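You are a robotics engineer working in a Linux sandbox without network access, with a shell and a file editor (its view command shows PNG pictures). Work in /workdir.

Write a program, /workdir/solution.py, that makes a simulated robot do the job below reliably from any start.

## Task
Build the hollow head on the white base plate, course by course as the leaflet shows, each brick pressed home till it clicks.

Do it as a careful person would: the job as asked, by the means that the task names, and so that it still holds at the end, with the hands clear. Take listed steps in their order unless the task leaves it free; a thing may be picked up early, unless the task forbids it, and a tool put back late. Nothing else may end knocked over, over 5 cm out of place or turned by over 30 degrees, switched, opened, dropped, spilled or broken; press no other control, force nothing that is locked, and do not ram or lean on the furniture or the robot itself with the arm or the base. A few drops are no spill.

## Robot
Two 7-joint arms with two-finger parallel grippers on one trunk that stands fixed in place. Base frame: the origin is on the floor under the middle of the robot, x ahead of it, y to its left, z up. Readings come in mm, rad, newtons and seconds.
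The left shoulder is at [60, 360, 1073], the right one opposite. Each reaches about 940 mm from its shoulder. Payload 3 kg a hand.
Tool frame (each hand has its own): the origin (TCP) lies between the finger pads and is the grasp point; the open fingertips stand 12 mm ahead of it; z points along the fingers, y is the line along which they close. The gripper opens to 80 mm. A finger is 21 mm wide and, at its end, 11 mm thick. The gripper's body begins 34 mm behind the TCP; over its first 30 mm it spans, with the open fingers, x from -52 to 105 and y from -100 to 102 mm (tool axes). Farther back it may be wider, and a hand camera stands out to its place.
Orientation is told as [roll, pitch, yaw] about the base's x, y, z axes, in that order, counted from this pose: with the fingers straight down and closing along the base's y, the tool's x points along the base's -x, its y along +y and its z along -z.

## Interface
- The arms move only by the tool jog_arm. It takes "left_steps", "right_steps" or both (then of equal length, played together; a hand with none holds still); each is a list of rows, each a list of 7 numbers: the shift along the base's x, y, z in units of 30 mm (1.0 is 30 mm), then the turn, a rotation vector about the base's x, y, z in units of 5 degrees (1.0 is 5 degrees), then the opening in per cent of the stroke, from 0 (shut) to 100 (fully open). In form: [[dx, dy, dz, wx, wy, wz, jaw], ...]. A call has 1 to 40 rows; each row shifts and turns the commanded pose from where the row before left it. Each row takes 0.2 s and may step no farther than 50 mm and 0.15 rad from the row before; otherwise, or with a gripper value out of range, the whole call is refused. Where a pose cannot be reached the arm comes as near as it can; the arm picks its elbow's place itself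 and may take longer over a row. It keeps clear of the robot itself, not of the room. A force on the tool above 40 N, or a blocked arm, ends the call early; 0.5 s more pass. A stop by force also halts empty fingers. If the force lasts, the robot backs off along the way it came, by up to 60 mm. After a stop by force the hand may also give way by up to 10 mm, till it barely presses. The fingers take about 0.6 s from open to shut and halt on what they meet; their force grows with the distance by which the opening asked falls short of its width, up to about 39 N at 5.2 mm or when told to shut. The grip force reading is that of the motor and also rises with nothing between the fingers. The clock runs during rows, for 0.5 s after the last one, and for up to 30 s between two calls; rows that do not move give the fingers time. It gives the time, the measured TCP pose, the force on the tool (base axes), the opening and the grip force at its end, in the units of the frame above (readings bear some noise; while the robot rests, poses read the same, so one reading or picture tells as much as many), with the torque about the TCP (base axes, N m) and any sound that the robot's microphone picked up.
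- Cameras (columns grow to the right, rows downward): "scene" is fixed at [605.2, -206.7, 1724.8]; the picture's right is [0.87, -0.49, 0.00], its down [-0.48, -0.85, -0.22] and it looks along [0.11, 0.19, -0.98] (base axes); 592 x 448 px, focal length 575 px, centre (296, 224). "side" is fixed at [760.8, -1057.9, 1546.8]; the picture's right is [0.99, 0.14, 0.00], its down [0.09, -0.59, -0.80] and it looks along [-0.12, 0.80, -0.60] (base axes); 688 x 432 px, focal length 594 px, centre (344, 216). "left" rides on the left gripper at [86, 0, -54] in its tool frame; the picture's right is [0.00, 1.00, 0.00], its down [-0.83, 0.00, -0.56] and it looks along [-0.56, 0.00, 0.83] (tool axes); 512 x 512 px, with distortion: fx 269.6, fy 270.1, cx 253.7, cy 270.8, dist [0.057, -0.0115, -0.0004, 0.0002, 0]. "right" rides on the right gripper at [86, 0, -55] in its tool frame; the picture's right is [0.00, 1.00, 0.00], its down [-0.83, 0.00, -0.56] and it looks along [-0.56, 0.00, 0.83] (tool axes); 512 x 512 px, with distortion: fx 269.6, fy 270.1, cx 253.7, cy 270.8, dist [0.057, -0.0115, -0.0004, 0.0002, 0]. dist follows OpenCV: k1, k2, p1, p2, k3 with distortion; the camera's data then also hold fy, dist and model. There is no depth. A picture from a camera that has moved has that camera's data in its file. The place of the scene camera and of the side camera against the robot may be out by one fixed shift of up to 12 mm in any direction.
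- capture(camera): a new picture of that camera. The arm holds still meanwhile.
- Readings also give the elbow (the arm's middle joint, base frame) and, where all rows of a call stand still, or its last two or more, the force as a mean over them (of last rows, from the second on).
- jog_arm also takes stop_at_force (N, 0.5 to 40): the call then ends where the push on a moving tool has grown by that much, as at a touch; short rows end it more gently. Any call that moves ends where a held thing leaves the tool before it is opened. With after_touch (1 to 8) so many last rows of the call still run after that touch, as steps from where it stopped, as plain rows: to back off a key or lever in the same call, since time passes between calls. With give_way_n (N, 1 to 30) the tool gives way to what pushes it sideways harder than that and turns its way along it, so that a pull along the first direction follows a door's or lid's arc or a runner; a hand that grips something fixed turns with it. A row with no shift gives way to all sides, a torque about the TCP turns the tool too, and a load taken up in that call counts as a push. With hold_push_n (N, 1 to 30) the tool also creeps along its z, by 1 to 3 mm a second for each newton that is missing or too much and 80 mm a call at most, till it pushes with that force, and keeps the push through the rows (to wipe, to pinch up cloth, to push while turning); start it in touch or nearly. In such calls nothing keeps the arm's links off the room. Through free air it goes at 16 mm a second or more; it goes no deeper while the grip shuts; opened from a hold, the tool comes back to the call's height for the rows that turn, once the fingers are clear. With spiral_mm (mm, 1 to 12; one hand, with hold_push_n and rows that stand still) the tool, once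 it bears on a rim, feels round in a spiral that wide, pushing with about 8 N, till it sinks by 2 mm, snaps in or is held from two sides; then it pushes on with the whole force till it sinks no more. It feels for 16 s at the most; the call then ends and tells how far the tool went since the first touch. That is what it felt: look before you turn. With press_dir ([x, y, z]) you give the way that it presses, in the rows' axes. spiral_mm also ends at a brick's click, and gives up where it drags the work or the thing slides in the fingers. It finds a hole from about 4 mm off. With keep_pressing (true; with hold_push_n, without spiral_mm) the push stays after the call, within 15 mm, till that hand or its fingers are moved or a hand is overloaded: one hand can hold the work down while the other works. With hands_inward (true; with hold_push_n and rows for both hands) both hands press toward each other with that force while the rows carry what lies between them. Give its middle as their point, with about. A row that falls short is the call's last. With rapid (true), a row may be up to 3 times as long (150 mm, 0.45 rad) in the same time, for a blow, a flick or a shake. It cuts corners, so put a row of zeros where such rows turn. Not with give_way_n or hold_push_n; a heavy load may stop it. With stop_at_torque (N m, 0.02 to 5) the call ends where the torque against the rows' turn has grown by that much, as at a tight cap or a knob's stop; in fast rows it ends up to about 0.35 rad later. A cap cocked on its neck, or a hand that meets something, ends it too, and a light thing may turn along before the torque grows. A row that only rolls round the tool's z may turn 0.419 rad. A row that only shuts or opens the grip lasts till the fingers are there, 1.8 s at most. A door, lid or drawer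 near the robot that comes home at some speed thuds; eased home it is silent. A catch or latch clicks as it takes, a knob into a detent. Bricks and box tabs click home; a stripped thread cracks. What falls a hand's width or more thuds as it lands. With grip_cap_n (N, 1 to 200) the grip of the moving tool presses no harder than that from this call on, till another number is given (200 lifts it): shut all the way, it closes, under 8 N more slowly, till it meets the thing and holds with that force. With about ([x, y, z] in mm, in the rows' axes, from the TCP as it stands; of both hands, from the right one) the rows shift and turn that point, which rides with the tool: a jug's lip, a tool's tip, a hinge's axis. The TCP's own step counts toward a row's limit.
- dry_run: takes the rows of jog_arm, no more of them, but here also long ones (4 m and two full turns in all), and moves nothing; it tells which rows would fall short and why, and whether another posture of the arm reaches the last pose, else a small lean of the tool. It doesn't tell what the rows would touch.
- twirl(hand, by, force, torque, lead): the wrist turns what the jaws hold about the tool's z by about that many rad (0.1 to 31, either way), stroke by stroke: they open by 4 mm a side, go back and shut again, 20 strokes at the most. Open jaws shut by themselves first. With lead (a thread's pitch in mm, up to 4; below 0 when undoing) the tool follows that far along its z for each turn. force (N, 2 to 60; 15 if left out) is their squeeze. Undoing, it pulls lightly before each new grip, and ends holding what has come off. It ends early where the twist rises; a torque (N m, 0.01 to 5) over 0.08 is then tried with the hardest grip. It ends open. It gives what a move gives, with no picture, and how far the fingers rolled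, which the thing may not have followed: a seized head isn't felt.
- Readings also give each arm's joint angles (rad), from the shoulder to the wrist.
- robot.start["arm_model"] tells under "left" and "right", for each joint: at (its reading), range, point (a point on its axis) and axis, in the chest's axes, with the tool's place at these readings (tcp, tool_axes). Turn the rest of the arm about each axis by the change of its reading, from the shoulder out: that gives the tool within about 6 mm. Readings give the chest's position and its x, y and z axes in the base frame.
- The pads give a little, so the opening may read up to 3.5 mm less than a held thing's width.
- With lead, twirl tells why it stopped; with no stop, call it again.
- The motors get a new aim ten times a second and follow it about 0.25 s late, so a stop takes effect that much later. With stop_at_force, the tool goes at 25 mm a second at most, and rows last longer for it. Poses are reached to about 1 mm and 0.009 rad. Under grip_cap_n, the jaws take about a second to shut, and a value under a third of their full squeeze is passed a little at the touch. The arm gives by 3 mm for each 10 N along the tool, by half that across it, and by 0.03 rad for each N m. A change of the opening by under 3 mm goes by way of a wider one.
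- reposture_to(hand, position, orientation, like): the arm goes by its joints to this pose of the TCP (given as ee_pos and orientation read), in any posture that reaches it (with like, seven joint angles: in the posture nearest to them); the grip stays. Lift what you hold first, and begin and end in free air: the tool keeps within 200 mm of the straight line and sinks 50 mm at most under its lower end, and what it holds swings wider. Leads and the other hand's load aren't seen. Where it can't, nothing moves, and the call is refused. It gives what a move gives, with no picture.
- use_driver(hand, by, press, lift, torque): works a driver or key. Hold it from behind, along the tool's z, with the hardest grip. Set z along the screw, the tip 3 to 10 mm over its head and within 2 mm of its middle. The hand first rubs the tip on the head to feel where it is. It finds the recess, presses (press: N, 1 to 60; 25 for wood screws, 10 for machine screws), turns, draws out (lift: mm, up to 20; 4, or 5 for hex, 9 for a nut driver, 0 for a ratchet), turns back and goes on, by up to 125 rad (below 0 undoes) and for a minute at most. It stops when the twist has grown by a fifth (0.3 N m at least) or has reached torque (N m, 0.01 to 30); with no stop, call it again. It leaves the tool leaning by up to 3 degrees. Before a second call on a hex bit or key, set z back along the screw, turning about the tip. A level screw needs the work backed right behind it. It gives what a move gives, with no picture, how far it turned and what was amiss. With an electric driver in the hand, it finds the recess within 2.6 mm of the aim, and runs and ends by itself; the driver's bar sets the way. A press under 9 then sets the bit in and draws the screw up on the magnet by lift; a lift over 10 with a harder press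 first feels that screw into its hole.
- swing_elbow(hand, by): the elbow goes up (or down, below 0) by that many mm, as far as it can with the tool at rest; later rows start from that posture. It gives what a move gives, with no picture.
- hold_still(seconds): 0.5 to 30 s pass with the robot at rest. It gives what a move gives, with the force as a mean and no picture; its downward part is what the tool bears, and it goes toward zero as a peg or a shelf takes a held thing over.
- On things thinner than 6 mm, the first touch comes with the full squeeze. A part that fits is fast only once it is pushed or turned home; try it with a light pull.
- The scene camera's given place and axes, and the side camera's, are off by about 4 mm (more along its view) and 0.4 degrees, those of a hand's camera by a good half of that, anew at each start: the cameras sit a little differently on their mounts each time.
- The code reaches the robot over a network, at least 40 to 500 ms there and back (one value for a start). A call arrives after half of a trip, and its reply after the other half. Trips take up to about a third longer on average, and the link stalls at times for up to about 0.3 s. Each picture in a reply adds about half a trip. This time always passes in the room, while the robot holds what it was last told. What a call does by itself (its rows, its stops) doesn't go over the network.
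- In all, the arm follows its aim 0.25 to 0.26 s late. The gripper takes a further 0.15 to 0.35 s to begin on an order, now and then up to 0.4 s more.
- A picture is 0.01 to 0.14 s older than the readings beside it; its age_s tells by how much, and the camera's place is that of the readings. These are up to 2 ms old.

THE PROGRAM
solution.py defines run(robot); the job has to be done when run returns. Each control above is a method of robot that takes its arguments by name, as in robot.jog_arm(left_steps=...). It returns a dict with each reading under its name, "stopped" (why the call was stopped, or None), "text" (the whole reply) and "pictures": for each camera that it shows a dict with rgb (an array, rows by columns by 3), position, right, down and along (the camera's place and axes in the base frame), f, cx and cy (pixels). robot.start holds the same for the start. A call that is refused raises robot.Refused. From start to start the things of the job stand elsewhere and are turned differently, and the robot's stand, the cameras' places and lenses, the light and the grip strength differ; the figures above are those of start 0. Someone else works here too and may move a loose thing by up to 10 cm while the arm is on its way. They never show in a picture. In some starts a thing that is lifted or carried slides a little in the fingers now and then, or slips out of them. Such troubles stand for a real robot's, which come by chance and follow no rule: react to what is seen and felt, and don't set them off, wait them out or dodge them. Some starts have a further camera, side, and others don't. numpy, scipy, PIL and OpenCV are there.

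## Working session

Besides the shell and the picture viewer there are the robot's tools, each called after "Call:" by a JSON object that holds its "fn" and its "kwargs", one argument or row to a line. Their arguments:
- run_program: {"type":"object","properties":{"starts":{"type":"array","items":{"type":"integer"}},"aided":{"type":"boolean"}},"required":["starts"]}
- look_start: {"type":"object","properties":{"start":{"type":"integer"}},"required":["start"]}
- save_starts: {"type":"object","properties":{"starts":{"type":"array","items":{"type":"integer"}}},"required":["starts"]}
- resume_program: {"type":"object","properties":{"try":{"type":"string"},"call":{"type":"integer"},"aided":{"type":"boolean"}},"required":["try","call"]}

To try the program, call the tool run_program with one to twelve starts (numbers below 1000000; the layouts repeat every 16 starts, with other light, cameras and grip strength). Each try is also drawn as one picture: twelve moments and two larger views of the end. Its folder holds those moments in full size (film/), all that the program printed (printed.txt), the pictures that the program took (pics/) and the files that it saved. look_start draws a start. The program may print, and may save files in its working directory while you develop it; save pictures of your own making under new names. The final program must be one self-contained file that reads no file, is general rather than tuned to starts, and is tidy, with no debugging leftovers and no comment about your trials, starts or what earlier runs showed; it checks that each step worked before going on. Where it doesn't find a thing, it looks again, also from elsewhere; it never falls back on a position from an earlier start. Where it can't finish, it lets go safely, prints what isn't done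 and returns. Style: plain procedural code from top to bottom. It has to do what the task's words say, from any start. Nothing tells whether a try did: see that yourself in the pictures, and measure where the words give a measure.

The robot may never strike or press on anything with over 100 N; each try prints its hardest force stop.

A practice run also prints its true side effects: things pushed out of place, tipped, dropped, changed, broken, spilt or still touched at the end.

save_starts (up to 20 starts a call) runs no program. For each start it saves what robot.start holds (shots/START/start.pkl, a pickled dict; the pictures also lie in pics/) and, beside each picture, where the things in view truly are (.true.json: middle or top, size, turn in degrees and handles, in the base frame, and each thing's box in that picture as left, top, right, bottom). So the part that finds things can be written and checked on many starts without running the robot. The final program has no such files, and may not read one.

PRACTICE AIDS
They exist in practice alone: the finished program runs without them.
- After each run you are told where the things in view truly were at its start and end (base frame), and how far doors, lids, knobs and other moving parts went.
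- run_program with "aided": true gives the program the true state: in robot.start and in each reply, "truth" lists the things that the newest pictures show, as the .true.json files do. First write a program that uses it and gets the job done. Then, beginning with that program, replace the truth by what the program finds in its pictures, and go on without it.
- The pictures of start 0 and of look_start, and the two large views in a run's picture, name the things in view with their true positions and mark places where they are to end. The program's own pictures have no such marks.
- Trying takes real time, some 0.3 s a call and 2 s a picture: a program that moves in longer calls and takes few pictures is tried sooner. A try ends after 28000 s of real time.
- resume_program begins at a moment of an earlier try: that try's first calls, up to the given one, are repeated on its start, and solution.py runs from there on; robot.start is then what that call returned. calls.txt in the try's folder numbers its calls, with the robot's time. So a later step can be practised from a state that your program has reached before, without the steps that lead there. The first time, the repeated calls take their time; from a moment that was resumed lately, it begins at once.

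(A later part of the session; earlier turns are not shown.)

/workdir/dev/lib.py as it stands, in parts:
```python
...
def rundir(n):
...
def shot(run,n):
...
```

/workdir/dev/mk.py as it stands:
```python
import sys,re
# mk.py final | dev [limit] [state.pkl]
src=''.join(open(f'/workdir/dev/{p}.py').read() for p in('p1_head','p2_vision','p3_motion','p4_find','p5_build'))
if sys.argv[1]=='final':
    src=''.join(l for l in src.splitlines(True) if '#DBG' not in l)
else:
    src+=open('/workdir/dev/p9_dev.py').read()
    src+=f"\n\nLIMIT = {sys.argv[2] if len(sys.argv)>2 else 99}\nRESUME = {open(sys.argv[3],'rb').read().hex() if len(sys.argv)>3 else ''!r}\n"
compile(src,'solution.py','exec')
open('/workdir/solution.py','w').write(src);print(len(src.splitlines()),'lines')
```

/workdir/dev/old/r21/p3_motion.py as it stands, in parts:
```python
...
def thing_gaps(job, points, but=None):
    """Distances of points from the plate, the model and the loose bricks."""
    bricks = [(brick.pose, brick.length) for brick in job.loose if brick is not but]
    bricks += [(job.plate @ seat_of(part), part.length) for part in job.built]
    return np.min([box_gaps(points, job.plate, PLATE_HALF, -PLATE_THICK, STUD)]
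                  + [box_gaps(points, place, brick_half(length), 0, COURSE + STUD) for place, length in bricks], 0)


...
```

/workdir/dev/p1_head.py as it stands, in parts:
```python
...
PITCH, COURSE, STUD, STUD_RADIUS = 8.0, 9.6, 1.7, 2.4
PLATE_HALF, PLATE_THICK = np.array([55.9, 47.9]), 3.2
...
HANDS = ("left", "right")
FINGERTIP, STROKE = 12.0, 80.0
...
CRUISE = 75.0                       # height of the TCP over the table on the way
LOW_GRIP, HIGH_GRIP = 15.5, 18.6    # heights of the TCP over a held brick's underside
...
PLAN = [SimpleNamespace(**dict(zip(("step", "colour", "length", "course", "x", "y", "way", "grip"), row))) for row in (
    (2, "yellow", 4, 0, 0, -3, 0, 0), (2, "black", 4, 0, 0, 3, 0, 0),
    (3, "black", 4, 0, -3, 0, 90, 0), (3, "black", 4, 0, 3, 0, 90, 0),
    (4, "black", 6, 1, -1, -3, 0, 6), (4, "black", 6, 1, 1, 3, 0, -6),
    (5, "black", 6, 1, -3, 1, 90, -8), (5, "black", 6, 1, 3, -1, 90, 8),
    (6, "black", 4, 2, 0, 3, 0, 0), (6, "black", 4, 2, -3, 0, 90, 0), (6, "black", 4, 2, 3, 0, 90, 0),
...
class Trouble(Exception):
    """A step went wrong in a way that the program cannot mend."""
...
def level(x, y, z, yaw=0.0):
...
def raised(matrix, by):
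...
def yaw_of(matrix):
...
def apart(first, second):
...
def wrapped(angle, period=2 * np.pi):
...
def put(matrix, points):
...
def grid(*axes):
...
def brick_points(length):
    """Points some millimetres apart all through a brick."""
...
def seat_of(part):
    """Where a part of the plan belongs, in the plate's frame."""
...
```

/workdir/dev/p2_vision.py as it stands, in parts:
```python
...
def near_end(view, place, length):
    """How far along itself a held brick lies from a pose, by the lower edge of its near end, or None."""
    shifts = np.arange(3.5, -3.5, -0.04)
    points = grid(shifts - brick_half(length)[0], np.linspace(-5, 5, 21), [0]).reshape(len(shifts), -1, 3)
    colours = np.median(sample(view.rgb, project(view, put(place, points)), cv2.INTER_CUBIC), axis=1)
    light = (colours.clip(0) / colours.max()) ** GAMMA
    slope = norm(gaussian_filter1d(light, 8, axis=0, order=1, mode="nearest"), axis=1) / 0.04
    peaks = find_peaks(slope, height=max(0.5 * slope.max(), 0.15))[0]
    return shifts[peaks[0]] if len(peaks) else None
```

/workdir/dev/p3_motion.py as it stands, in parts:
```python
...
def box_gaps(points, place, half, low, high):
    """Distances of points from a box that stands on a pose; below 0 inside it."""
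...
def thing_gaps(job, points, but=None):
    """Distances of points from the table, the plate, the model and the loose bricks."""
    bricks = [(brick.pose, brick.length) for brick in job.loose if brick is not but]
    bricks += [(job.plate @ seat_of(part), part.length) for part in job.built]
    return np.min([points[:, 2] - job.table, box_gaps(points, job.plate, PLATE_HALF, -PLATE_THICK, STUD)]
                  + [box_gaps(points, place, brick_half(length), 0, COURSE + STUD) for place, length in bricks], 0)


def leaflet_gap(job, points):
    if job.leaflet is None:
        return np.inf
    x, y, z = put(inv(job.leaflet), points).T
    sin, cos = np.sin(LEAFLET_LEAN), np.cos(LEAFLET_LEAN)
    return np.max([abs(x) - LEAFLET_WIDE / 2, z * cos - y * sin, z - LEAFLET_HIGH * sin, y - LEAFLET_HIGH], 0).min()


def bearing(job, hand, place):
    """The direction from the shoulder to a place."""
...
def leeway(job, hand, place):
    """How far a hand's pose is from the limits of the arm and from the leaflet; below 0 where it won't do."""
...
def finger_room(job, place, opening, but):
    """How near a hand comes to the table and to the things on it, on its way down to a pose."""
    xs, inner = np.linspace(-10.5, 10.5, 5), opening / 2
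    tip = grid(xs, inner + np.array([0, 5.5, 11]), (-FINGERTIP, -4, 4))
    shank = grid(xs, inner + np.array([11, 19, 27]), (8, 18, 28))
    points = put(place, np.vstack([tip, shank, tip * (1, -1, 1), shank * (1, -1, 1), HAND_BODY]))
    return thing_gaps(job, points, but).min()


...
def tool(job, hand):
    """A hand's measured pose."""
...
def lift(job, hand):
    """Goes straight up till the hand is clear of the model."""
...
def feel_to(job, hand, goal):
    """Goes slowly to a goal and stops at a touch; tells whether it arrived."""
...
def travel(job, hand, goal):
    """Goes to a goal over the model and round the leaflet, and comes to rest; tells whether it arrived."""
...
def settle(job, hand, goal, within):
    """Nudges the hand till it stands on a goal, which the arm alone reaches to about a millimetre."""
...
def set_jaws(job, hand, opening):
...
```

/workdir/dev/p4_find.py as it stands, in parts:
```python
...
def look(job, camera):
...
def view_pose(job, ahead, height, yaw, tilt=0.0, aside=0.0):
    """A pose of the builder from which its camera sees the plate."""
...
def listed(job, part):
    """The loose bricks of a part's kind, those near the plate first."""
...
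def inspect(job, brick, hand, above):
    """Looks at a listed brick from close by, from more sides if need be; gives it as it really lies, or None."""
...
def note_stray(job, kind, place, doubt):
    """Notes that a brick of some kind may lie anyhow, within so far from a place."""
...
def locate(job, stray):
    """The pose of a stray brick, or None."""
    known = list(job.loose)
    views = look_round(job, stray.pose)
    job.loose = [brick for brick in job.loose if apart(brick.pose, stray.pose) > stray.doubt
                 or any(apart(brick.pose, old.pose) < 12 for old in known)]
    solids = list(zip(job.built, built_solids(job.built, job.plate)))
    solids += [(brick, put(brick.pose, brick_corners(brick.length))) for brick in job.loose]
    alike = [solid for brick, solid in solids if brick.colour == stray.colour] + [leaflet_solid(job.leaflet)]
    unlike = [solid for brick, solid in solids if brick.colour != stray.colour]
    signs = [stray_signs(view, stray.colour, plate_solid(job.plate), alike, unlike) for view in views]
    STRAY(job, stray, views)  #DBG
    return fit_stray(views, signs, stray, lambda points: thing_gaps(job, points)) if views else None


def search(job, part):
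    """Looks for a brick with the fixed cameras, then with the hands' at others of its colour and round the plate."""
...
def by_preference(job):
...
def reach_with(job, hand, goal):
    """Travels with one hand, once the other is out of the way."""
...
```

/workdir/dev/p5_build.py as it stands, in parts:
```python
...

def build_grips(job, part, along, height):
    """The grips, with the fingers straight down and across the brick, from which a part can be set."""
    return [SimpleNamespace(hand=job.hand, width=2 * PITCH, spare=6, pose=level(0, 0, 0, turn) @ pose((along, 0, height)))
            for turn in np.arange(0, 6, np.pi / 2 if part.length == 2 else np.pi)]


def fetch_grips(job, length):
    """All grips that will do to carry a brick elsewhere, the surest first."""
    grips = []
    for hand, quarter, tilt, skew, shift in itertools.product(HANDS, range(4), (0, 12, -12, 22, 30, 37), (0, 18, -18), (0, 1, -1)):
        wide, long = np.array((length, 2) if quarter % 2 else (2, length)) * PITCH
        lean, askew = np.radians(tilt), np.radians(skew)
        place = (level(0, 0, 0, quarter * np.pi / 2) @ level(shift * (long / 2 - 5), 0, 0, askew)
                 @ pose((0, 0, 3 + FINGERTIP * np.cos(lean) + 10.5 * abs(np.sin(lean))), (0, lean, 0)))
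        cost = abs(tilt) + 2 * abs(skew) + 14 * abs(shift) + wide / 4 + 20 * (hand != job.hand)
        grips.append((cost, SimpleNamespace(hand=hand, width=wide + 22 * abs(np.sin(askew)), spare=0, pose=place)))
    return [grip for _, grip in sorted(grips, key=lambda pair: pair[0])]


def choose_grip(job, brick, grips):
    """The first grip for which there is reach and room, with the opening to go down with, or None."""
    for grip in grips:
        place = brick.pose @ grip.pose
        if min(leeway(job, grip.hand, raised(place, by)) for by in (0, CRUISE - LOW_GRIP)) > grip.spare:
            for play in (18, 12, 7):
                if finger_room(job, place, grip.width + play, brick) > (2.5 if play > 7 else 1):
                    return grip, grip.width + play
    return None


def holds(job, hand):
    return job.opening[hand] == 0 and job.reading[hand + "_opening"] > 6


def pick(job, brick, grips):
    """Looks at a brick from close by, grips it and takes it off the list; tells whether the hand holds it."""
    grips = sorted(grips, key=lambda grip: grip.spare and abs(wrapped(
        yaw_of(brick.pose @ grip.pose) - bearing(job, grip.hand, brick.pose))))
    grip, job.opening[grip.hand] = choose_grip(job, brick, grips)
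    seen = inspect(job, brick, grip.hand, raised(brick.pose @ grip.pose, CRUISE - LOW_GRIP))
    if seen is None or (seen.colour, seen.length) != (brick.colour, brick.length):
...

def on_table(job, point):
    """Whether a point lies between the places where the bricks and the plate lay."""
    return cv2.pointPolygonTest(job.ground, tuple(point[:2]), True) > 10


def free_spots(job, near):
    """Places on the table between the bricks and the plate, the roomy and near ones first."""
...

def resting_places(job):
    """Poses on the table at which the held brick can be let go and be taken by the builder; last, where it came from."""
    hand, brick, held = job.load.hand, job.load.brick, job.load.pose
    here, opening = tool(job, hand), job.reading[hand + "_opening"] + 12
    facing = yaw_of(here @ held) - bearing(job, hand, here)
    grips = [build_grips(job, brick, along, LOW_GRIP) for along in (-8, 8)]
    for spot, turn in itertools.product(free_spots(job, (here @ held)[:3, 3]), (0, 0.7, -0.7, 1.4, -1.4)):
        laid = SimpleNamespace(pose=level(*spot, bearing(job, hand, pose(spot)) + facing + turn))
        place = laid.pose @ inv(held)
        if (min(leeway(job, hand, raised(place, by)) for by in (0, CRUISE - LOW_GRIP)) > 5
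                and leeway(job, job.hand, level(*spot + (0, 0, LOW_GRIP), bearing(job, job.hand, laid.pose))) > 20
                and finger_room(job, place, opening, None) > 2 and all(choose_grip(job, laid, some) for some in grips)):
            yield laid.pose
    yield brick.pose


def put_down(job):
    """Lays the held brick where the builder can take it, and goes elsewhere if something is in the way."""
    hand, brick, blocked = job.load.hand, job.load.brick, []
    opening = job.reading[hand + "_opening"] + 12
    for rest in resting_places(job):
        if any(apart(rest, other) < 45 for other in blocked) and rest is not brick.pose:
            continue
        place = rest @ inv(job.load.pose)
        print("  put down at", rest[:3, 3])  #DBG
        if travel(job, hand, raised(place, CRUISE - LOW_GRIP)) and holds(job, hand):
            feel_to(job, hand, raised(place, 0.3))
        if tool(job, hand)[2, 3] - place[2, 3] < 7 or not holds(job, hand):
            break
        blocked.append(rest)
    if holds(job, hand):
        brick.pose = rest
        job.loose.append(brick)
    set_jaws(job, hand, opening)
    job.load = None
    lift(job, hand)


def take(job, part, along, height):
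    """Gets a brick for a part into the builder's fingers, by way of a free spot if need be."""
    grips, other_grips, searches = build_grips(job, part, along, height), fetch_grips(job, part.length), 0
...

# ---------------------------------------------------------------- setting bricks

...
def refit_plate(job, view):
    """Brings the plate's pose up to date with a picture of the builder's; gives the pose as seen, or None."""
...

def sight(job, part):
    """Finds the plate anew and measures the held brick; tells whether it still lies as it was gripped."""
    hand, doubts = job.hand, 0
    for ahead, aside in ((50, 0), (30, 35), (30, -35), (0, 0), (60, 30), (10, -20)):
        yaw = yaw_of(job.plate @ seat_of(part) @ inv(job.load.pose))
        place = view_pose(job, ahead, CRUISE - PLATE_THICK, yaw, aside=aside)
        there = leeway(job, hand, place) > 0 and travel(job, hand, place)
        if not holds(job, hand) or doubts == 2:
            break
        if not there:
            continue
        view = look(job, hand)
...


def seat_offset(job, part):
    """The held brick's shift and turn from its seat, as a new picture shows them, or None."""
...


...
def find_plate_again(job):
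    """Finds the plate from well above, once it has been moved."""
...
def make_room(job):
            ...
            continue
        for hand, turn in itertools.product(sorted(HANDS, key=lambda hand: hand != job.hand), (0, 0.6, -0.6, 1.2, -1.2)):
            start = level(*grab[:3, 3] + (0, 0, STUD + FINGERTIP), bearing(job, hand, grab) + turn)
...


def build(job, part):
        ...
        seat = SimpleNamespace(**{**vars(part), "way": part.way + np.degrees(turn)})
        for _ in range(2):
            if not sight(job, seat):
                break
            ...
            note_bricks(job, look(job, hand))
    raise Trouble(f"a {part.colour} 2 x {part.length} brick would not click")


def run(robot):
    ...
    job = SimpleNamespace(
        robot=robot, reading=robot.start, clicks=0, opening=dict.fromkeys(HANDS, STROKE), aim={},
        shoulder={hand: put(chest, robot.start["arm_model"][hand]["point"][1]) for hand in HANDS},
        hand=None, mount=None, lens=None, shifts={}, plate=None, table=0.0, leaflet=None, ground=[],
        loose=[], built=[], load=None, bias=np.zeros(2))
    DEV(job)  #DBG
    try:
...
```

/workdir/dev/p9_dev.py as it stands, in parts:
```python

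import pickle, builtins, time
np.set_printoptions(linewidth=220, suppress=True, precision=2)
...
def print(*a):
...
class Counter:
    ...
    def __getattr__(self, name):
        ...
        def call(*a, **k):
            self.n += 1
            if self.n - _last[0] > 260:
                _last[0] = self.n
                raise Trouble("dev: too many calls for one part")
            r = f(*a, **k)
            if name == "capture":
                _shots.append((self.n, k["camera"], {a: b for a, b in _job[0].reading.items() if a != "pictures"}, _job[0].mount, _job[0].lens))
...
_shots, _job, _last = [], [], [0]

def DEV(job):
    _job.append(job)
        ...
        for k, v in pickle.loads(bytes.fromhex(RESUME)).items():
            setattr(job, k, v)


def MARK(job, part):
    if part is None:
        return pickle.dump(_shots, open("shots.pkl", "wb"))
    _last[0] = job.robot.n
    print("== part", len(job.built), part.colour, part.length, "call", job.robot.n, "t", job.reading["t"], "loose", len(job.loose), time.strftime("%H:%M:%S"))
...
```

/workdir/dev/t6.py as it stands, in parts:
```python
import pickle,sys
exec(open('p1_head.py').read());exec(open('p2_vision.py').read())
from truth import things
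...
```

```bash
cd /workdir/dev; cat > ed.py <<'E'
def sub(f,a,b,n=1):
    s=open(f).read(); assert s.count(a)>=1,(f,a); assert n!=1 or s.count(a)==1,(f,a,s.count(a)); open(f,'w').write(s.replace(a,b))
def between(f,a,b,new):
    s=open(f).read(); i=s.index(a); j=s.index(b,i); open(f,'w').write(s[:i]+new+s[j:])
E
python3 - <<'E'
exec(open('ed.py').read())
sub('p3_motion.py','''    """Distances of points from the table, the plate, the model and the loose bricks."""''','''    """Distances of points from the plate, the model and the loose bricks."""''')
sub('p3_motion.py','''np.min([points[:, 2] - job.table, box_gaps(''','''np.min([box_gaps(''')
sub('p3_motion.py','''    return thing_gaps(job, points, but).min()''','''    return solid_gaps(job, points, but).min()''')
sub('p3_motion.py','''def leaflet_gap(job, points):''','''def solid_gaps(job, points, but=None):
    """Distances of points from the table and the things on it."""
    return np.minimum(thing_gaps(job, points, but), points[:, 2] - job.table)


def leaflet_gap(job, points):''')
sub('p4_find.py','lambda points: thing_gaps(job, points))','lambda points: solid_gaps(job, points))')
between('p5_build.py','def build_grips','def on_table','''def build_grips(job, part, along, height):
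    """The grips, with the fingers straight down and across the brick, from which a part can be set."""
    return [SimpleNamespace(hand=job.hand, width=2 * PITCH, least=13, spare=6, flip=0,
                            pose=level(0, 0, 0, turn) @ pose((along, 0, height)))
            for turn in np.arange(0, 6, np.pi / 2 if part.length == 2 else np.pi)]


def carry_grips(job, brick):
    """All grips that will do to carry a brick elsewhere, the surest first.

    For a toppled brick those come first from which a flip of the wrist sets it upright.
    """
    points, grips = put(brick.pose, brick_points(brick.length)), []
    leans = [(tilt, 0) for tilt in (0, 12, -12, 22, 30, 37)]
    leans += [(-12, 49), (0, 37), (37, -49), (25, -37)] if brick.pose[2, 2] < 0.8 else []
    for across in np.vstack([brick.pose[:3, :3].T, -brick.pose[:3, :3].T]):
        if abs(across[2]) > 0.6:
            continue
        frame = level(*points.mean(0)[:2], 0, np.arctan2(-across[0], across[1]))
        x, y, z = put(inv(frame), points).T
        for hand, (tilt, flip), skew, out, side, depth in itertools.product(
                HANDS, leans, (0, 18, -18), (0, x.max() - 5, x.max() + 1), (1, -1), (8.3, 5.5)):
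            lean, askew = np.radians((tilt, skew))
            place = (frame @ level(side * out, 0, z[abs(x - side * out) < 7].max() - depth, askew)
                     @ pose((0, 0, FINGERTIP * np.cos(lean) + 10.5 * abs(np.sin(lean))), (0, lean, 0)))
            upright = (pose(turn=np.radians(flip) * place[:3, 1]) @ brick.pose)[2, 2]
            cost = (abs(tilt) + abs(flip) + 2 * abs(skew) + 28 * (out / x.max()) ** 2 - 8 * depth + y.max() / 2
                    + 20 * (hand != job.hand) - 300 * min(upright, 0.65))
            grips.append((cost, SimpleNamespace(hand=hand, width=2 * y.max() + 22 * abs(np.sin(askew)), least=7, spare=0,
                                                flip=np.radians(flip), pose=inv(brick.pose) @ place)))
    return [grip for _, grip in sorted(grips, key=lambda pair: pair[0])]


def choose_grip(job, brick, grips):
    """The first grip for which there is reach and room, with the opening to go down with, or None."""
    for grip in grips:
        place = brick.pose @ grip.pose
        if min(leeway(job, grip.hand, raised(place, by)) for by in (0, CRUISE - LOW_GRIP)) > grip.spare:
            for play in (18, 12, 7):
                if finger_room(job, place, grip.width + play, brick) > (2.5 if play > 7 else 1):
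                    return grip, grip.width + play
    return None


def holds(job, hand):
    return job.opening[hand] == 0 and job.reading[hand + "_opening"] > 6


def footing(place, brick, flip):
    """The level frame on which a brick held from a pose stands when the wrist has flipped, in the hand's frame."""
    flipped = place @ pose(turn=(0, flip, 0))
    lying = flipped @ inv(place) @ brick.pose
    points = put(lying, brick_points(brick.length))
    lowest = min(points[:, 2].min(), put(flipped, grid((-10.5, 10.5), [0], [-FINGERTIP]))[:, 2].min() - 2)
    return inv(flipped) @ level(*points.mean(0)[:2], lowest, np.arctan2(lying[1, 0], lying[0, 0]))


def grab(job, brick, grips):
    """Grips a brick whose pose is known and takes it off the list; tells whether a hand holds it."""
    choice = choose_grip(job, brick, grips)
    if choice is None:
        return False
    grip, opening = choice
    hand, place = grip.hand, brick.pose @ grip.pose
    job.opening[hand] = opening
    if reach_with(job, hand, raised(place, CRUISE - LOW_GRIP)) and feel_to(job, hand, place):
        settle(job, hand, place, 1.0)
        if grip.least < set_jaws(job, hand, 0) < grip.width + 3:
            job.loose = [other for other in job.loose if other is not brick]
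            job.load = SimpleNamespace(hand=hand, brick=brick, pose=footing(tool(job, hand), brick, grip.flip), source=place)
            print("  gripped", hand, opening, job.reading[hand + "_opening"], job.reading[hand + "_grip_force"], job.load.pose[:3, 3], grip.flip)  #DBG
            return True
        print("  missed", job.reading[hand + "_opening"])  #DBG
        set_jaws(job, hand, opening)
    lift(job, hand)
    note_stray(job, brick, brick.pose, 30)
    return False


def pick(job, brick, grips):
    """Looks at a listed brick from close by and grips it; tells whether a hand holds it."""
    grips = sorted(grips, key=lambda grip: grip.spare and abs(wrapped(
        yaw_of(brick.pose @ grip.pose) - bearing(job, grip.hand, brick.pose))))
    grip, opening = choose_grip(job, brick, grips)
    job.opening[grip.hand] = opening
    seen = inspect(job, brick, grip.hand, raised(brick.pose @ grip.pose, CRUISE - LOW_GRIP))
    if seen is None:
        note_stray(job, brick, brick.pose, 20)
    if seen is None or (seen.colour, seen.length) != (brick.colour, brick.length):
        return False
    period = np.pi / 2 if seen.length == 2 else np.pi
    seen.pose = level(*seen.pose[:3, 3], yaw_of(brick.pose) + wrapped(yaw_of(seen.pose) - yaw_of(brick.pose), period))
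    return grab(job, seen, grips)


''')
between('p5_build.py','def resting_places','# ---------------------------------------------------------------- setting','''def resting_places(job):
    """Poses of the hand from which the held brick can be let go on the table and be taken by the builder."""
    hand, brick, held = job.load.hand, job.load.brick, job.load.pose
    here, opening = tool(job, hand), job.reading[hand + "_opening"] + 12
    facing = yaw_of(here) - yaw_of(inv(held)) - bearing(job, hand, here)
    grips = [build_grips(job, brick, along, LOW_GRIP) for along in (-8, 0, 8)]
    for spot, turn in itertools.product(free_spots(job, (here @ held)[:3, 3]), (0, 0.7, -0.7, 1.4, -1.4)):
        laid = SimpleNamespace(pose=level(*spot, bearing(job, hand, pose(spot)) + facing + turn))
        place, over = laid.pose @ inv(held), level(*spot + (0, 0, LOW_GRIP), bearing(job, job.hand, laid.pose))
        if (all(leeway(job, hand, raised(place, by)) > 5 and leeway(job, job.hand, raised(over, by)) > 20
                for by in (0, CRUISE - LOW_GRIP))
                and finger_room(job, place, opening, None) > 1 and all(choose_grip(job, laid, some) for some in grips)):
            yield place
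    yield job.load.source


def put_down(job):
    """Lays the held brick where the builder can take it, and goes elsewhere if something is in the way."""
    hand, brick, blocked = job.load.hand, job.load.brick, []
    opening = max(job.reading[hand + "_opening"] + 12, 26)
    for place in resting_places(job) if holds(job, hand) else ():
        if any(apart(place, other) < 45 for other in blocked) and place is not job.load.source:
            continue
        print("  put down at", place[:3, 3])  #DBG
        if travel(job, hand, raised(place, CRUISE - LOW_GRIP)) and holds(job, hand):
            feel_to(job, hand, raised(place, 0.3))
        if tool(job, hand)[2, 3] - place[2, 3] < 7 or not holds(job, hand):
            break
        blocked.append(place)
    if holds(job, hand):
        rest = tool(job, hand) @ job.load.pose
        brick.pose = level(*rest[:2, 3], job.table, yaw_of(rest))
        job.loose.append(brick)
    else:
        print("  lost it", tool(job, hand)[:3, 3])  #DBG
        note_stray(job, brick, tool(job, hand), 80)
    set_jaws(job, hand, opening)
    job.load = None
    lift(job, hand)


def rescue(job, stray):
    """Looks for a brick that has fallen or that lies awkwardly, and lays it on a free spot."""
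    stray.pose = locate(job, stray)
    if stray.pose is not None and grab(job, stray, carry_grips(job, stray)):
        put_down(job)


def take(job, part, along, height):
    """Gets a brick for a part into the builder's fingers, by way of a free spot if need be."""
    grips, searches = build_grips(job, part, along, height), 0
    for _ in range(20):
        bricks = listed(job, part)
        ready = next((brick for brick in bricks if choose_grip(job, brick, grips)), None)
        if job.strays:
            rescue(job, job.strays.pop())
        elif ready:
            if pick(job, ready, grips):
                return
        elif bricks:
            other_grips = carry_grips(job, bricks[0])
            if choose_grip(job, bricks[0], other_grips) is None:
                print("  no grip for", bricks[0].pose[:2, 3])  #DBG
                job.loose = [other for other in job.loose if other is not bricks[0]]
            elif pick(job, bricks[0], other_grips):
                put_down(job)
        elif searches < 3:
            print("  sweep")  #DBG
            search(job, part)
            searches += 1
        else:
            break
    raise Trouble(f"no {part.colour} 2 x {part.length} brick could be taken")


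''')
between('p5_build.py','def sight','def seat_offset','''def sight(job, part, attempt):
    """Finds the plate anew and measures the held brick; tells whether it still lies as it was gripped.

    Where it seems to have shifted, two pictures with different things behind it have to agree.
    """
    hand, shifts = job.hand, []
    for ahead, aside in np.roll(((50, 0), (30, 35), (30, -35), (0, 0), (60, 30), (10, -20)), -attempt, 0):
        yaw = yaw_of(job.plate @ seat_of(part) @ inv(job.load.pose))
        place = view_pose(job, ahead, CRUISE - PLATE_THICK, yaw, aside=aside)
        there = holds(job, hand) and leeway(job, hand, place) > 0 and travel(job, hand, place)
        if not there or not holds(job, hand):
            continue
        view = look(job, hand)
        if refit_plate(job, view) is None:
            find_plate_again(job)
            continue
        shift = near_end(view, tool(job, hand) @ job.load.pose, part.length)
        print("  plate", job.plate[:2, 3], np.degrees(yaw_of(job.plate)).round(2), "end", shift)  #DBG
        if abs(shift) < 1 or any(abs(shift - other) < 0.3 for other in shifts):
            job.load.pose = job.load.pose @ pose((shift + job.bias[0], 0, 0))
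            return abs(shift) < 2 and leeway(job, hand, job.plate @ seat_of(part) @ inv(job.load.pose)) > -4
        shifts.append(shift)
        if len(shifts) == 3:
            break
    return False


''')
sub('p2_vision.py','by the lower edge of its near end, or None."""','by the lower edge of its near end, or NaN."""')
sub('p2_vision.py','return shifts[peaks[0]] if len(peaks) else None','return shifts[peaks[0]] if len(peaks) else np.nan')
sub('p5_build.py','''        for _ in range(2):
            if not sight(job, seat):''','''        for attempt in range(2):
            if not sight(job, seat, attempt):''')
between('p5_build.py','''        if holds(job, hand):
            put_down(job)
        else:
            print("  lost it")''','''    raise Trouble(f"a {part.colour}''','''        put_down(job)
''')
sub('p5_build.py','sorted(HANDS, key=lambda hand: hand != job.hand), (0, 0.6','by_preference(job), (0, 0.6')
sub('p5_build.py','''        loose=[], built=[], load=None, bias=np.zeros(2))
''','''        loose=[], strays=[], built=[], load=None, bias=np.zeros(2))
    job.aim = {hand: tool(job, hand) for hand in HANDS}
''')
sub('p5_build.py',''', opening=dict.fromkeys(HANDS, STROKE), aim={},''',''', opening=dict.fromkeys(HANDS, STROKE),''')

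# ---- dev harness
sub('p9_dev.py','import pickle, builtins, time','import pickle, builtins, time, re, random as _random')
sub('p9_dev.py','''            if self.n - _last[0] > 260:''','''            if self.n - _last[0] > 420:''')
sub('p9_dev.py','''            r = f(*a, **k)
''','''            if name == "jog_arm" and _armed and _job[0].load and holds(_job[0], _job[0].load.hand):
                key = _job[0].load.hand + "_steps"
                rows = k.get(key, [])
                if _armed[0] < len(rows):
                    at = _armed.pop()
                    k[key] = rows[:at] + [row[:6] + [50] for row in (rows + [[0] * 7] * 3)[at:at + 3]]
                    f(**k)
                    r = dict(f(**{key: [[0] * 6 + [50]] * 2}))
                    r = dict(f(**{key: [[0] * 7] * 4}))
                    r["stopped"] = "dev drop"
                    return r
                _armed[0] -= len(rows)
            r = f(*a, **k)
            if name == "capture" and "truth" in r:
                _truth[0] = r["truth"]
                _truths[self.n] = r["truth"]
''')
sub('p9_dev.py','''def DEV(job):''','''LEFT, _armed, _truth, _truths, _dropped = [], [], [[]], {}, set()
_sight = sight


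def sight(job, part, attempt):
    _armed.clear()
    if DROP and len(job.built) not in _dropped and len(job.built) >= DROP[1]:
        _dropped.add(len(job.built))
        if _random.random() < DROP[0]:
            _armed.append(_random.randint(DROP[2], DROP[3]))
    return _sight(job, part, attempt)


def STRAY(job, stray, views):
    ns = [s[0] for s in _shots[-len(views):]]
    T = {(t["name"], tuple(t["centre"])): t for n in ns for t in _truths.get(n, [])}
    T = [t for t in T.values() if "brick" in t["name"] and stray.colour in t["name"] and norm(t["centre"][:2] - stray.pose[:2, 3]) < stray.doubt + 30
         and all(norm(t["centre"] - put(job.plate @ seat_of(p), (0, 0, 5.6))) > 2.5 for p in job.built)]
    print("  stray", job.robot.n, stray.colour, stray.length, stray.pose[:2, 3], "views", ns, "truth", [(t["centre"], t["size"][0], t["yaw"], t["tilt"]) for t in T])
    pickle.dump(({k: v for k, v in vars(job).items() if k not in ("robot", "reading")}, stray, ns, T), open(f"stray{job.robot.n}.pkl", "wb"))
    pickle.dump(_shots, open("shots.pkl", "wb"))


def DEV(job):''')
sub('p9_dev.py','''    if part is None:
''','''    if part is None:
        print("left", len(LEFT), np.percentile(norm(np.array(LEFT)[:, :3], axis=1), [50, 90, 99]), np.mean(LEFT, 0)[:3])
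''')
sub('p9_dev.py','''            setattr(job, k, v)''','''            setattr(job, k, v)
        job.aim = {hand: tool(job, hand) for hand in HANDS}''')
sub('mk.py','''compile(src''','''import os
if sys.argv[1]!='final': src+=f"DROP = {os.environ.get('DROP','None')}\\n"+open(os.environ.get('EXTRA','/dev/null')).read()
compile(src''')
E
cat > w4.py <<'E'
exec(open('/workdir/dev/lib.py').read())
import time
run=rundir('21_9');st=pickle.load(open(f'{run}/state15.pkl','rb'));job=SimpleNamespace(**st);job.strays=[]
views=[shot(run,n)[0] for n in (461,463,469)]
look_round=lambda job,spot:views
STRAY=lambda *a:0
note_stray(job,PLAN[15],job.plate,110);s=job.strays[0]
t=time.time();s.pose=locate(job,s);print(time.time()-t,s.pose)
t=time.time();G=carry_grips(job,s);print(len(G),time.time()-t);g,o=choose_grip(job,s,G);print(g,o,s.pose@g.pose,footing(s.pose@g.pose,s,g.flip),time.time()-t)
b=job.loose[0];G=carry_grips(job,b);g,o=choose_grip(job,b,G);print(len(G),g,o,inv(footing(b.pose@g.pose,b,g.flip)))
E
python3 w4.py
```

```text
  stray fit [693.97  77.54 749.13] [ -0.21 -17.32 138.39] cover 554.2205841672109 gap -0.22529950011210076
7.566621780395508 [[ -0.71  -0.66   0.22 692.91]
 [  0.63  -0.75  -0.2   78.5 ]
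 [  0.3   -0.     0.95 744.55]
 [  0.     0.     0.     1.  ]]
1728 0.3741166591644287
namespace(hand='left', width=np.float64(15.870133472942143), least=7, spare=0, flip=np.float64(0.0), pose=array([[-0.95, -0.  ,  0.3 ,  3.42],
       [-0.  , -1.  , -0.  , -0.04],
       [ 0.3 , -0.  ,  0.95, 16.62],
       [ 0.  ,  0.  ,  0.  ,  1.  ]])) 33.87013347294214 [[  0.75   0.66  -0.   694.16]
 [ -0.66   0.75  -0.    77.37]
 [  0.    -0.     1.   761.43]
 [  0.     0.     0.     1.  ]] [[ -1.     0.    -0.     0.  ]
 [ -0.    -1.     0.     0.  ]
 [  0.    -0.     1.   -21.64]
 [  0.     0.     0.     1.  ]] 0.38469648361206055
1728 namespace(hand='left', width=np.float64(15.799999999999955), least=7, spare=0, flip=np.float64(0.0), pose=array([[-1., -0.,  0., -0.],
       [ 0., -1.,  0., -0.],
       [ 0.,  0.,  1., 15.],
       [ 0.,  0.,  0.,  1.]])) 33.799999999999955 [[-1. -0. -0. -0.]
 [-0. -1. -0. -0.]
 [ 0.  0.  1. 15.]
 [ 0.  0.  0.  1.]]
```

```bash
cd /workdir/dev; DROP="(1.0, 1, 10, 36)" python3 mk.py dev 5
```

```text
1473 lines
```

Call:
{"fn": "run_program", "kwargs": {
  "starts": [29,18],
  "aided": true
}}

```text
start 29: the program ran to its end; ended at 630 s after 315 calls; force stops 0; side effects: none; picture: runs/022_start29/film.png
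truly, at the start (base frame, mm): white base plate middle [336.0, -324.0, 742.0], turned 135.0 degrees; black two-by-four brick middle [433.0, -635.0, 746.0], turned -172.0 degrees; yellow two-by-four brick middle [475.0, -113.0, 746.0], turned -11.0 degrees; black two-by-four brick middle [352.0, -564.0, 746.0], turned -46.0 degrees; black two-by-four brick middle [438.0, -572.0, 746.0], turned -40.0 degrees; black two-by-six brick middle [576.0, -191.0, 746.0], turned -30.0 degrees; black two-by-six brick middle [470.0, -392.0, 746.0], turned -77.0 degrees; black two-by-six brick middle [525.0, -84.0, 746.0], turned 113.0 degrees; black two-by-six brick middle [393.0, -507.0, 746.0], turned -51.0 degrees; black two-by-four brick middle [463.0, -527.0, 746.0], turned -171.0 degrees; black two-by-four brick middle [398.0, -197.0, 746.0], turned -66.0 degrees; black two-by-four brick middle [501.0, -172.0, 746.0], turned -79.0 degrees; yellow two-by-two brick middle [295.0, -176.0, 746.0], turned -85.0 degrees; black two-by-two brick middle [351.0, -59.0, 746.0], turned -67.0 degrees; yellow two-by-two brick middle [341.0, -471.0, 746.0], turned 73.0 degrees; black two-by-four brick middle [404.0, -111.0, 746.0], turned -88.0 degrees
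truly, at the end (base frame, mm): white base plate middle [337.0, -323.0, 742.0], turned 135.0 degrees; black two-by-four brick middle [433.0, -635.0, 746.0], turned -172.0 degrees; yellow two-by-four brick middle [320.0, -340.0, 749.0], turned -45.0 degrees; black two-by-four brick middle [352.0, -564.0, 746.0], turned -46.0 degrees; black two-by-four brick middle [438.0, -572.0, 746.0], turned -40.0 degrees; black two-by-six brick middle [576.0, -191.0, 746.0], turned -30.0 degrees; black two-by-six brick middle [470.0, -392.0, 746.0], turned -77.0 degrees; black two-by-six brick middle [314.0, -334.0, 758.0], turned 135.0 degrees; black two-by-six brick middle [393.0, -507.0, 746.0], turned -51.0 degrees; black two-by-four brick middle [463.0, -527.0, 746.0], turned -171.0 degrees; black two-by-four brick middle [354.0, -306.0, 749.0], turned -45.0 degrees; black two-by-four brick middle [354.0, -340.0, 749.0], turned -135.0 degrees; yellow two-by-two brick middle [295.0, -176.0, 746.0], turned -85.0 degrees; black two-by-two brick middle [351.0, -59.0, 746.0], turned -67.0 degrees; yellow two-by-two brick middle [341.0, -471.0, 746.0], turned 73.0 degrees; black two-by-four brick middle [320.0, -306.0, 749.0], turned -135.0 degrees
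Stopped: limit.
5 of 18 bricks are pressed home.

start 18: the program ran to its end; ended at 735 s after 371 calls; force stops 0; side effects: none; picture: runs/022_start18/film.png
truly, at the start (base frame, mm): white base plate middle [676.0, 111.0, 742.0], turned -44.0 degrees; black two-by-four brick middle [853.0, -32.0, 746.0], turned 103.0 degrees; yellow two-by-four brick middle [587.0, 403.0, 746.0], turned 112.0 degrees; black two-by-four brick middle [778.0, -110.0, 746.0], turned 27.0 degrees; black two-by-four brick middle [866.0, -205.0, 746.0], turned 31.0 degrees; black two-by-six brick middle [609.0, 307.0, 746.0], turned 60.0 degrees; black two-by-six brick middle [749.0, 13.0, 746.0], turned -137.0 degrees; black two-by-six brick middle [668.0, 351.0, 746.0], turned 160.0 degrees; black two-by-six brick middle [654.0, 16.0, 746.0], turned -48.0 degrees; black two-by-four brick middle [871.0, 79.0, 746.0], turned 14.0 degrees; black two-by-four brick middle [650.0, 213.0, 746.0], turned -139.0 degrees; black two-by-four brick middle [547.0, 259.0, 746.0], turned -71.0 degrees; yellow two-by-two brick middle [459.0, 164.0, 746.0], turned -28.0 degrees; black two-by-two brick middle [403.0, 249.0, 746.0], turned 164.0 degrees; yellow two-by-two brick middle [763.0, -40.0, 746.0], turned 29.0 degrees; black two-by-four brick middle [538.0, 178.0, 746.0], turned 66.0 degrees
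truly, at the end (base frame, mm): white base plate middle [681.0, 108.0, 742.0], turned -44.0 degrees; black two-by-four brick middle [853.0, -32.0, 746.0], turned 103.0 degrees; yellow two-by-four brick middle [665.0, 90.0, 749.0], turned 136.0 degrees; black two-by-four brick middle [778.0, -110.0, 746.0], turned 27.0 degrees; black two-by-four brick middle [866.0, -205.0, 746.0], turned 31.0 degrees; black two-by-six brick middle [609.0, 307.0, 746.0], turned 60.0 degrees; black two-by-six brick middle [659.0, 96.0, 758.0], turned 136.0 degrees; black two-by-six brick middle [668.0, 351.0, 746.0], turned 160.0 degrees; black two-by-six brick middle [547.0, 106.0, 746.0], turned -48.0 degrees; black two-by-four brick middle [871.0, 79.0, 746.0], turned 14.0 degrees; black two-by-four brick middle [698.0, 125.0, 749.0], turned 136.0 degrees; black two-by-four brick middle [698.0, 91.0, 749.0], turned 46.0 degrees; yellow two-by-two brick middle [459.0, 164.0, 746.0], turned -28.0 degrees; black two-by-two brick middle [403.0, 249.0, 746.0], turned 164.0 degrees; yellow two-by-two brick middle [763.0, -40.0, 746.0], turned 29.0 degrees; black two-by-four brick middle [664.0, 124.0, 749.0], turned 46.0 degrees
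Stopped: limit.
5 of 18 bricks are pressed home.
```

```bash
cd /workdir/runs; for r in 022_*; do echo $r; grep -E "== part|stray|lost|missed|gripped|elbow|reach|short|^left|no |sweep|not there" $r/dbg.txt | cut -c1-230; done
```

```text
022_start18
== part 0 yellow 4 call 26 t 52.8 loose 18 14:01:20
  gripped left 34.0 14.7 28.9 [  0.31   0.74 -15.06] 0
== part 1 black 4 call 53 t 103.7 loose 17 14:02:28
  gripped left 34.0 14.7 29.2 [  0.07   0.17 -16.06] 0
  lost it [692.5 131.4 816.1]
  stray 80 black 4 [692.5 131.4] views [68, 70, 72, 74, 76, 78, 80] truth [([693.0, 132.0, 751.0], 32.0, 137.0, 0)]
  stray fit [693.67 132.46 747.14] [ 15.36  -0.31 -44.37] cover 425.8843152676276 gap -1.8616648779446452
  gripped left 25.276306201104035 15.0 28.6 [  0.02  -0.1  -18.97] 0.0
  gripped left 34.0 14.7 28.7 [ -0.4    0.64 -15.46] 0
== part 2 black 4 call 114 t 230.2 loose 16 14:05:13
  gripped left 34.0 14.7 28.9 [ -0.28  -0.49 -15.86] 0
== part 3 black 4 call 206 t 385.8 loose 15 14:09:56
  gripped left 34.0 14.7 28.7 [ -0.58  -0.46 -15.66] 0
  lost it [684.5 165.2 814. ]
  stray 232 black 4 [684.5 165.2] views [220, 222, 224, 226, 228, 230, 232] truth [([665.0, 179.0, 748.0], 32.0, 40.0, 20)]
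  stray fit [665.46 179.45 744.99] [ 0.5   0.02 41.41] cover 419.563598870532 gap -0.08344251110697787
  gripped left 38.803847932359076 31.2 29.0 [ -3.33   0.73 -17.08] 0.0
  gripped left 34.0 14.9 28.9 [  0.83  -0.07 -15.26] 0
== part 4 black 6 call 263 t 508.7 loose 14 14:12:14
  gripped left 34.0 14.8 29.0 [ -5.12   0.21 -16.05] 0
  lost it [659.6  95.  813.9]
  stray 290 black 6 [659.6  95. ] views [278, 280, 282, 284, 286, 288, 290] truth [([656.0, 98.0, 760.0], 48.0, -44.0, 0)]
  stray fit [657.15  97.77 759.23] [  0.25  -1.38 -43.62] cover 434.4352967431802 gap -0.2111622472267971
  gripped left 33.854267675966184 14.8 28.9 [ -0.07   0.19 -15.98] 0.0
  gripped left 34.0 14.8 28.8 [ -5.47   0.16 -15.76] 0
  lost it [731.4  46.1 813.4]
  stray 323 black 6 [731.4  46.1] views [311, 313, 315, 317, 319, 321, 323] truth [([739.0, 21.0, 746.0], 48.0, -151.0, 0)]
  stray fit [739.17  22.23 745.81] [ 9.7  -0.06 29.58] cover 734.6968562439519 gap -0.31628959140994084
  gripped left 35.48698856021713 14.9 29.0 [  0.05   0.27 -17.48] 0.0
  gripped left 34.0 14.8 29.1 [ -5.68  -0.68 -15.67] 0
== part 5 black 6 call 362 t 730.5 loose 13 14:17:23
left 123 [1.62 2.68 3.49] [ 0.28 -0.4  -0.28]
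022_start29
   short [ 4.59 -1.24 -0.4   0.    0.    0.  ]
   elbow [-139.8, 419.7, 1322.9] [0.12, -0.918, -0.461, 2.655, -0.37, 1.365, -0.094]
   elbow [-111.0, 317.6, 1347.2] [-0.312, -0.82, -0.12, 2.67, -0.091, 1.288, -0.37] [ 4.09 -0.64 -0.6   0.    0.    0.  ] 41, -0.866, -0.866, 2.859, -0.726, 1.065, 0.164]
right_elbow: [-101.7, -499.4, 1320.2]
   elbow [-140.6, -494.0, 1294.9] [0.387, -1.028, -0.639, 2.628, -0.539, 1.459, 0.089]
   elbow [-115.5, -338.2, 1346.8] [-0.209, -0.817, -0.197, 2.66, -0.148, 1.293, -0.305] [ 0.08 -0.52 -1.1   0.    0.   -0.  ] bow: [-115.5, -338.2, 1346.8]
right hand out of reach, approached as far as the arm can: row 1
   elbow [-158.7, -299.4, 1306.3] [-0.469, -0.972, -0.571, 2.642, -0.469, 1.408, -0.737]
   elbow [-65.5, -234.4, 1347.1] [-0.904, -0.829, -0.243, 2.665, -0.185, 1.297, -1.021] [ 0.07 -1.11  0.9  -0.   -0.   -0.  ] -234.4, 1347.1]
right hand out of reach, approached as far as the arm can: row 1
   ! reach out of reach, approached as far as the arm can: row 6 (row 6: the arm would meet the other arm; short by 7.0 mm and 0.105 rad)
   short [ 0.15 -5.38  0.58  0.04 -0.01 -0.09]
   ! reach out of reach, approached as far as the arm can: row 5 (row 5: the arm would meet the other arm; short by 16.0 mm and 0.122 rad)
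   short [-25.71 -16.02  -3.83   0.13  -0.19  -0.  ]
== part 0 yellow 4 call 26 t 54.8 loose 17 14:01:16
  gripped left 34.0 14.9 25.5 [ -0.38  -0.35 -15.2 ] 0
   short [ 2.6 -0.2 -4.9  0.   0.  -0. ]
== part 1 black 4 call 56 t 105.7 loose 15 14:02:25
   short [ 3.88  2.52 -3.4  -0.   -0.    0.  ]
   short [ 1.84  1.67 -3.3  -0.   -0.    0.01]
  gripped left 34.0 14.6 24.8 [ -0.08  -0.25 -15.4 ] 0
   short [ 3.76 -1.83 -2.6   0.    0.    0.01]
   short [ 3.09 -3.58 -2.3   0.   -0.    0.01]
  lost it [ 350.6 -301.1  814.1]
   ! reach out of reach, approached as far as the arm can: row 26 (row 26: the arm would meet the other arm; short by 2.0 mm and 0.052 rad)
   short [-7.06  1.15 -1.9   0.    0.   -0.19]
  stray 88 black 4 [ 350.6 -301.1] views [75, 77, 79, 81, 83, 85, 88] truth [([349.0, -299.0, 751.0], 32.0, -45.0, 0)]
  stray fit [ 349.97 -299.38  744.88] [  0.12   0.16 -44.44] cover 315.7034712964226 gap -0.14541650865573974
  gripped left 22.82457334002323 15.2 24.7 [  0.71   0.3  -18.07] 0.0
  gripped left 34.0 14.5 25.0 [ -0.3   -0.22 -14.9 ] 0
   short [-3.93  1.2   2.   -0.   -0.   -0.  ]
== part 2 black 4 call 123 t 248.8 loose 16 14:05:28
  gripped left 34.0 14.9 24.6 [  0.5   -0.22 -15.3 ] 0
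   ! reach out of reach, approached as far as the arm can: row 11 (row 11: the arm would meet the other arm; short by 13.0 mm and 0.035 rad)
   short [ -7.23 -13.55   0.5   -0.01   0.    -0.05]
  lost it [ 316.2 -303.4  815.3]
   ! reach out of reach, approached as far as the arm can: row 22 (row 22: the arm would meet the other arm; short by 2.0 mm and 0.052 rad)
   short [-24.13  -6.2    1.1    0.     0.01  -0.72]
   ! reach out of reach, approached as far as the arm can: row 2 (row 2: the arm would meet the other arm; short by 5.0 mm and 0.052 rad)
   short [ 80.63 -63.76   1.2   -0.    -0.     0.89]
  stray 152 black 4 [ 316.2 -303.4] views [138, 140, 142, 144, 146, 148, 152] truth [([316.0, -307.0, 751.0], 32.0, -134.0, 0)]
  stray fit [ 317.83 -307.01  745.09] [-0.25  0.21 51.27] cover 312.9615487205086 gap -0.3789667213172381
  gripped left 22.848897592942535 14.9 24.9 [  0.45   0.02 -18.71] 0.0
  gripped left 34.0 14.7 24.7 [ -0.29  -0.44 -15.7 ] 0
   ! reach out of reach, approached as far as the arm can: row 8 (row 8: the arm would meet the other arm; short by 15.0 mm and 0.017 rad)
   short [-11.4   -9.03  -1.5    0.01  -0.    -0.02]
== part 3 black 4 call 185 t 373.0 loose 14 14:08:28
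  gripped left 34.0 14.6 24.9 [  0.73   0.21 -15.6 ] 0
   ! reach out of reach, approached as far as the arm can: row 12 (row 12: the arm would meet the other arm; short by 12.0 mm and 0.052 rad)
   short [ -8.6  -11.35   0.1    0.     0.    -0.04]
  lost it [ 354.5 -342.1  814.5]
   ! reach out of reach, approached as far as the arm can: row 16 (row 16: the arm would meet the other arm; short by 5.0 mm and 0.14 rad)
   short [-52.03 -14.65  -2.     0.     0.    -1.6 ]
  stray 214 black 4 [ 354.5 -342.1] views [201, 203, 205, 207, 209, 211, 214] truth [([356.0, -343.0, 751.0], 32.0, -134.0, 0)]
  stray fit [ 357.5  -343.75  747.43] [  83.01    0.08 -131.13] cover 386.8009651479468 gap -1.01675413573912
  gripped left 38.82252400844724 30.9 25.2 [  2.14  -0.07 -21.36] 0.8552113334772214
  gripped left 34.0 14.8 25.1 [  0.09  -0.75 -15.7 ] 0
   ! reach out of reach, approached as far as the arm can: row 11 (row 11: the arm would meet the other arm; short by 12.0 mm and 0.07 rad)
   short [ -7.29 -10.35  -2.    -0.    -0.    -0.06]
== part 4 black 6 call 246 t 500.1 loose 13 14:11:11
   short [-0.46  3.55  2.4   0.    0.   -0.  ]
   short [-0.72  3.53  2.6   0.    0.   -0.  ]
  gripped left 34.0 14.9 25.0 [ -6.49   0.32 -15.03] 0
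  lost it [ 375.9 -356.6  814.7]
   short [ 3.02  3.75 -0.9   0.    0.01  0.  ]
   short [ 3.34  3.99  0.1   0.    0.01 -0.  ]
   short [ 4.3   3.41 -0.5  -0.   -0.01 -0.  ]
   short [ 1.78  4.92 -0.2   0.   -0.01  0.  ]
   ! reach out of reach, approached as far as the arm can: row 15 (row 15: the arm would meet the other arm; short by 3.0 mm and 0.122 rad)
   short [-50.25  -9.65   0.9   -0.01   0.01  -1.72]
  stray 270 black 6 [ 375.9 -356.6] views [257, 259, 261, 263, 266, 268, 270] truth [([470.0, -392.0, 746.0], 48.0, -77.0, 0), ([376.0, -355.0, 753.0], 48.0, 136.0, 20)]
  stray fit [ 375.63 -354.07  751.97] [ -0.22  19.86 -43.66] cover 457.1338547876786 gap -0.6968544729917312
  gripped left 33.89495575095472 14.9 24.6 [ -0.41  -0.31 -24.5 ] 0.0
  gripped left 34.0 14.8 25.0 [ -6.24   0.09 -15.78] 0
== part 5 black 6 call 305 t 622.9 loose 12 14:13:47
   elbow [-87.9, 635.2, 1166.7] [-2.255, 1.45, 2.318, 2.566, -0.853, 1.836, 0.461]
   elbow [-141.2, 467.2, 1307.1] [-2.848, 0.979, 2.562, 2.632, -0.471, 1.417, 0.019] [-0.21  0.16 -2.2   0.    0.    0.  ] : [-0.908, -0.829, -0.241, 2.665, -0.183, 1.295, -1.021]
right_elbow: [-64.8, -233.7, 1343.5]
left 130 [ 2.42  5.43 53.25] [-0.81 -0.94 -0.27]
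```

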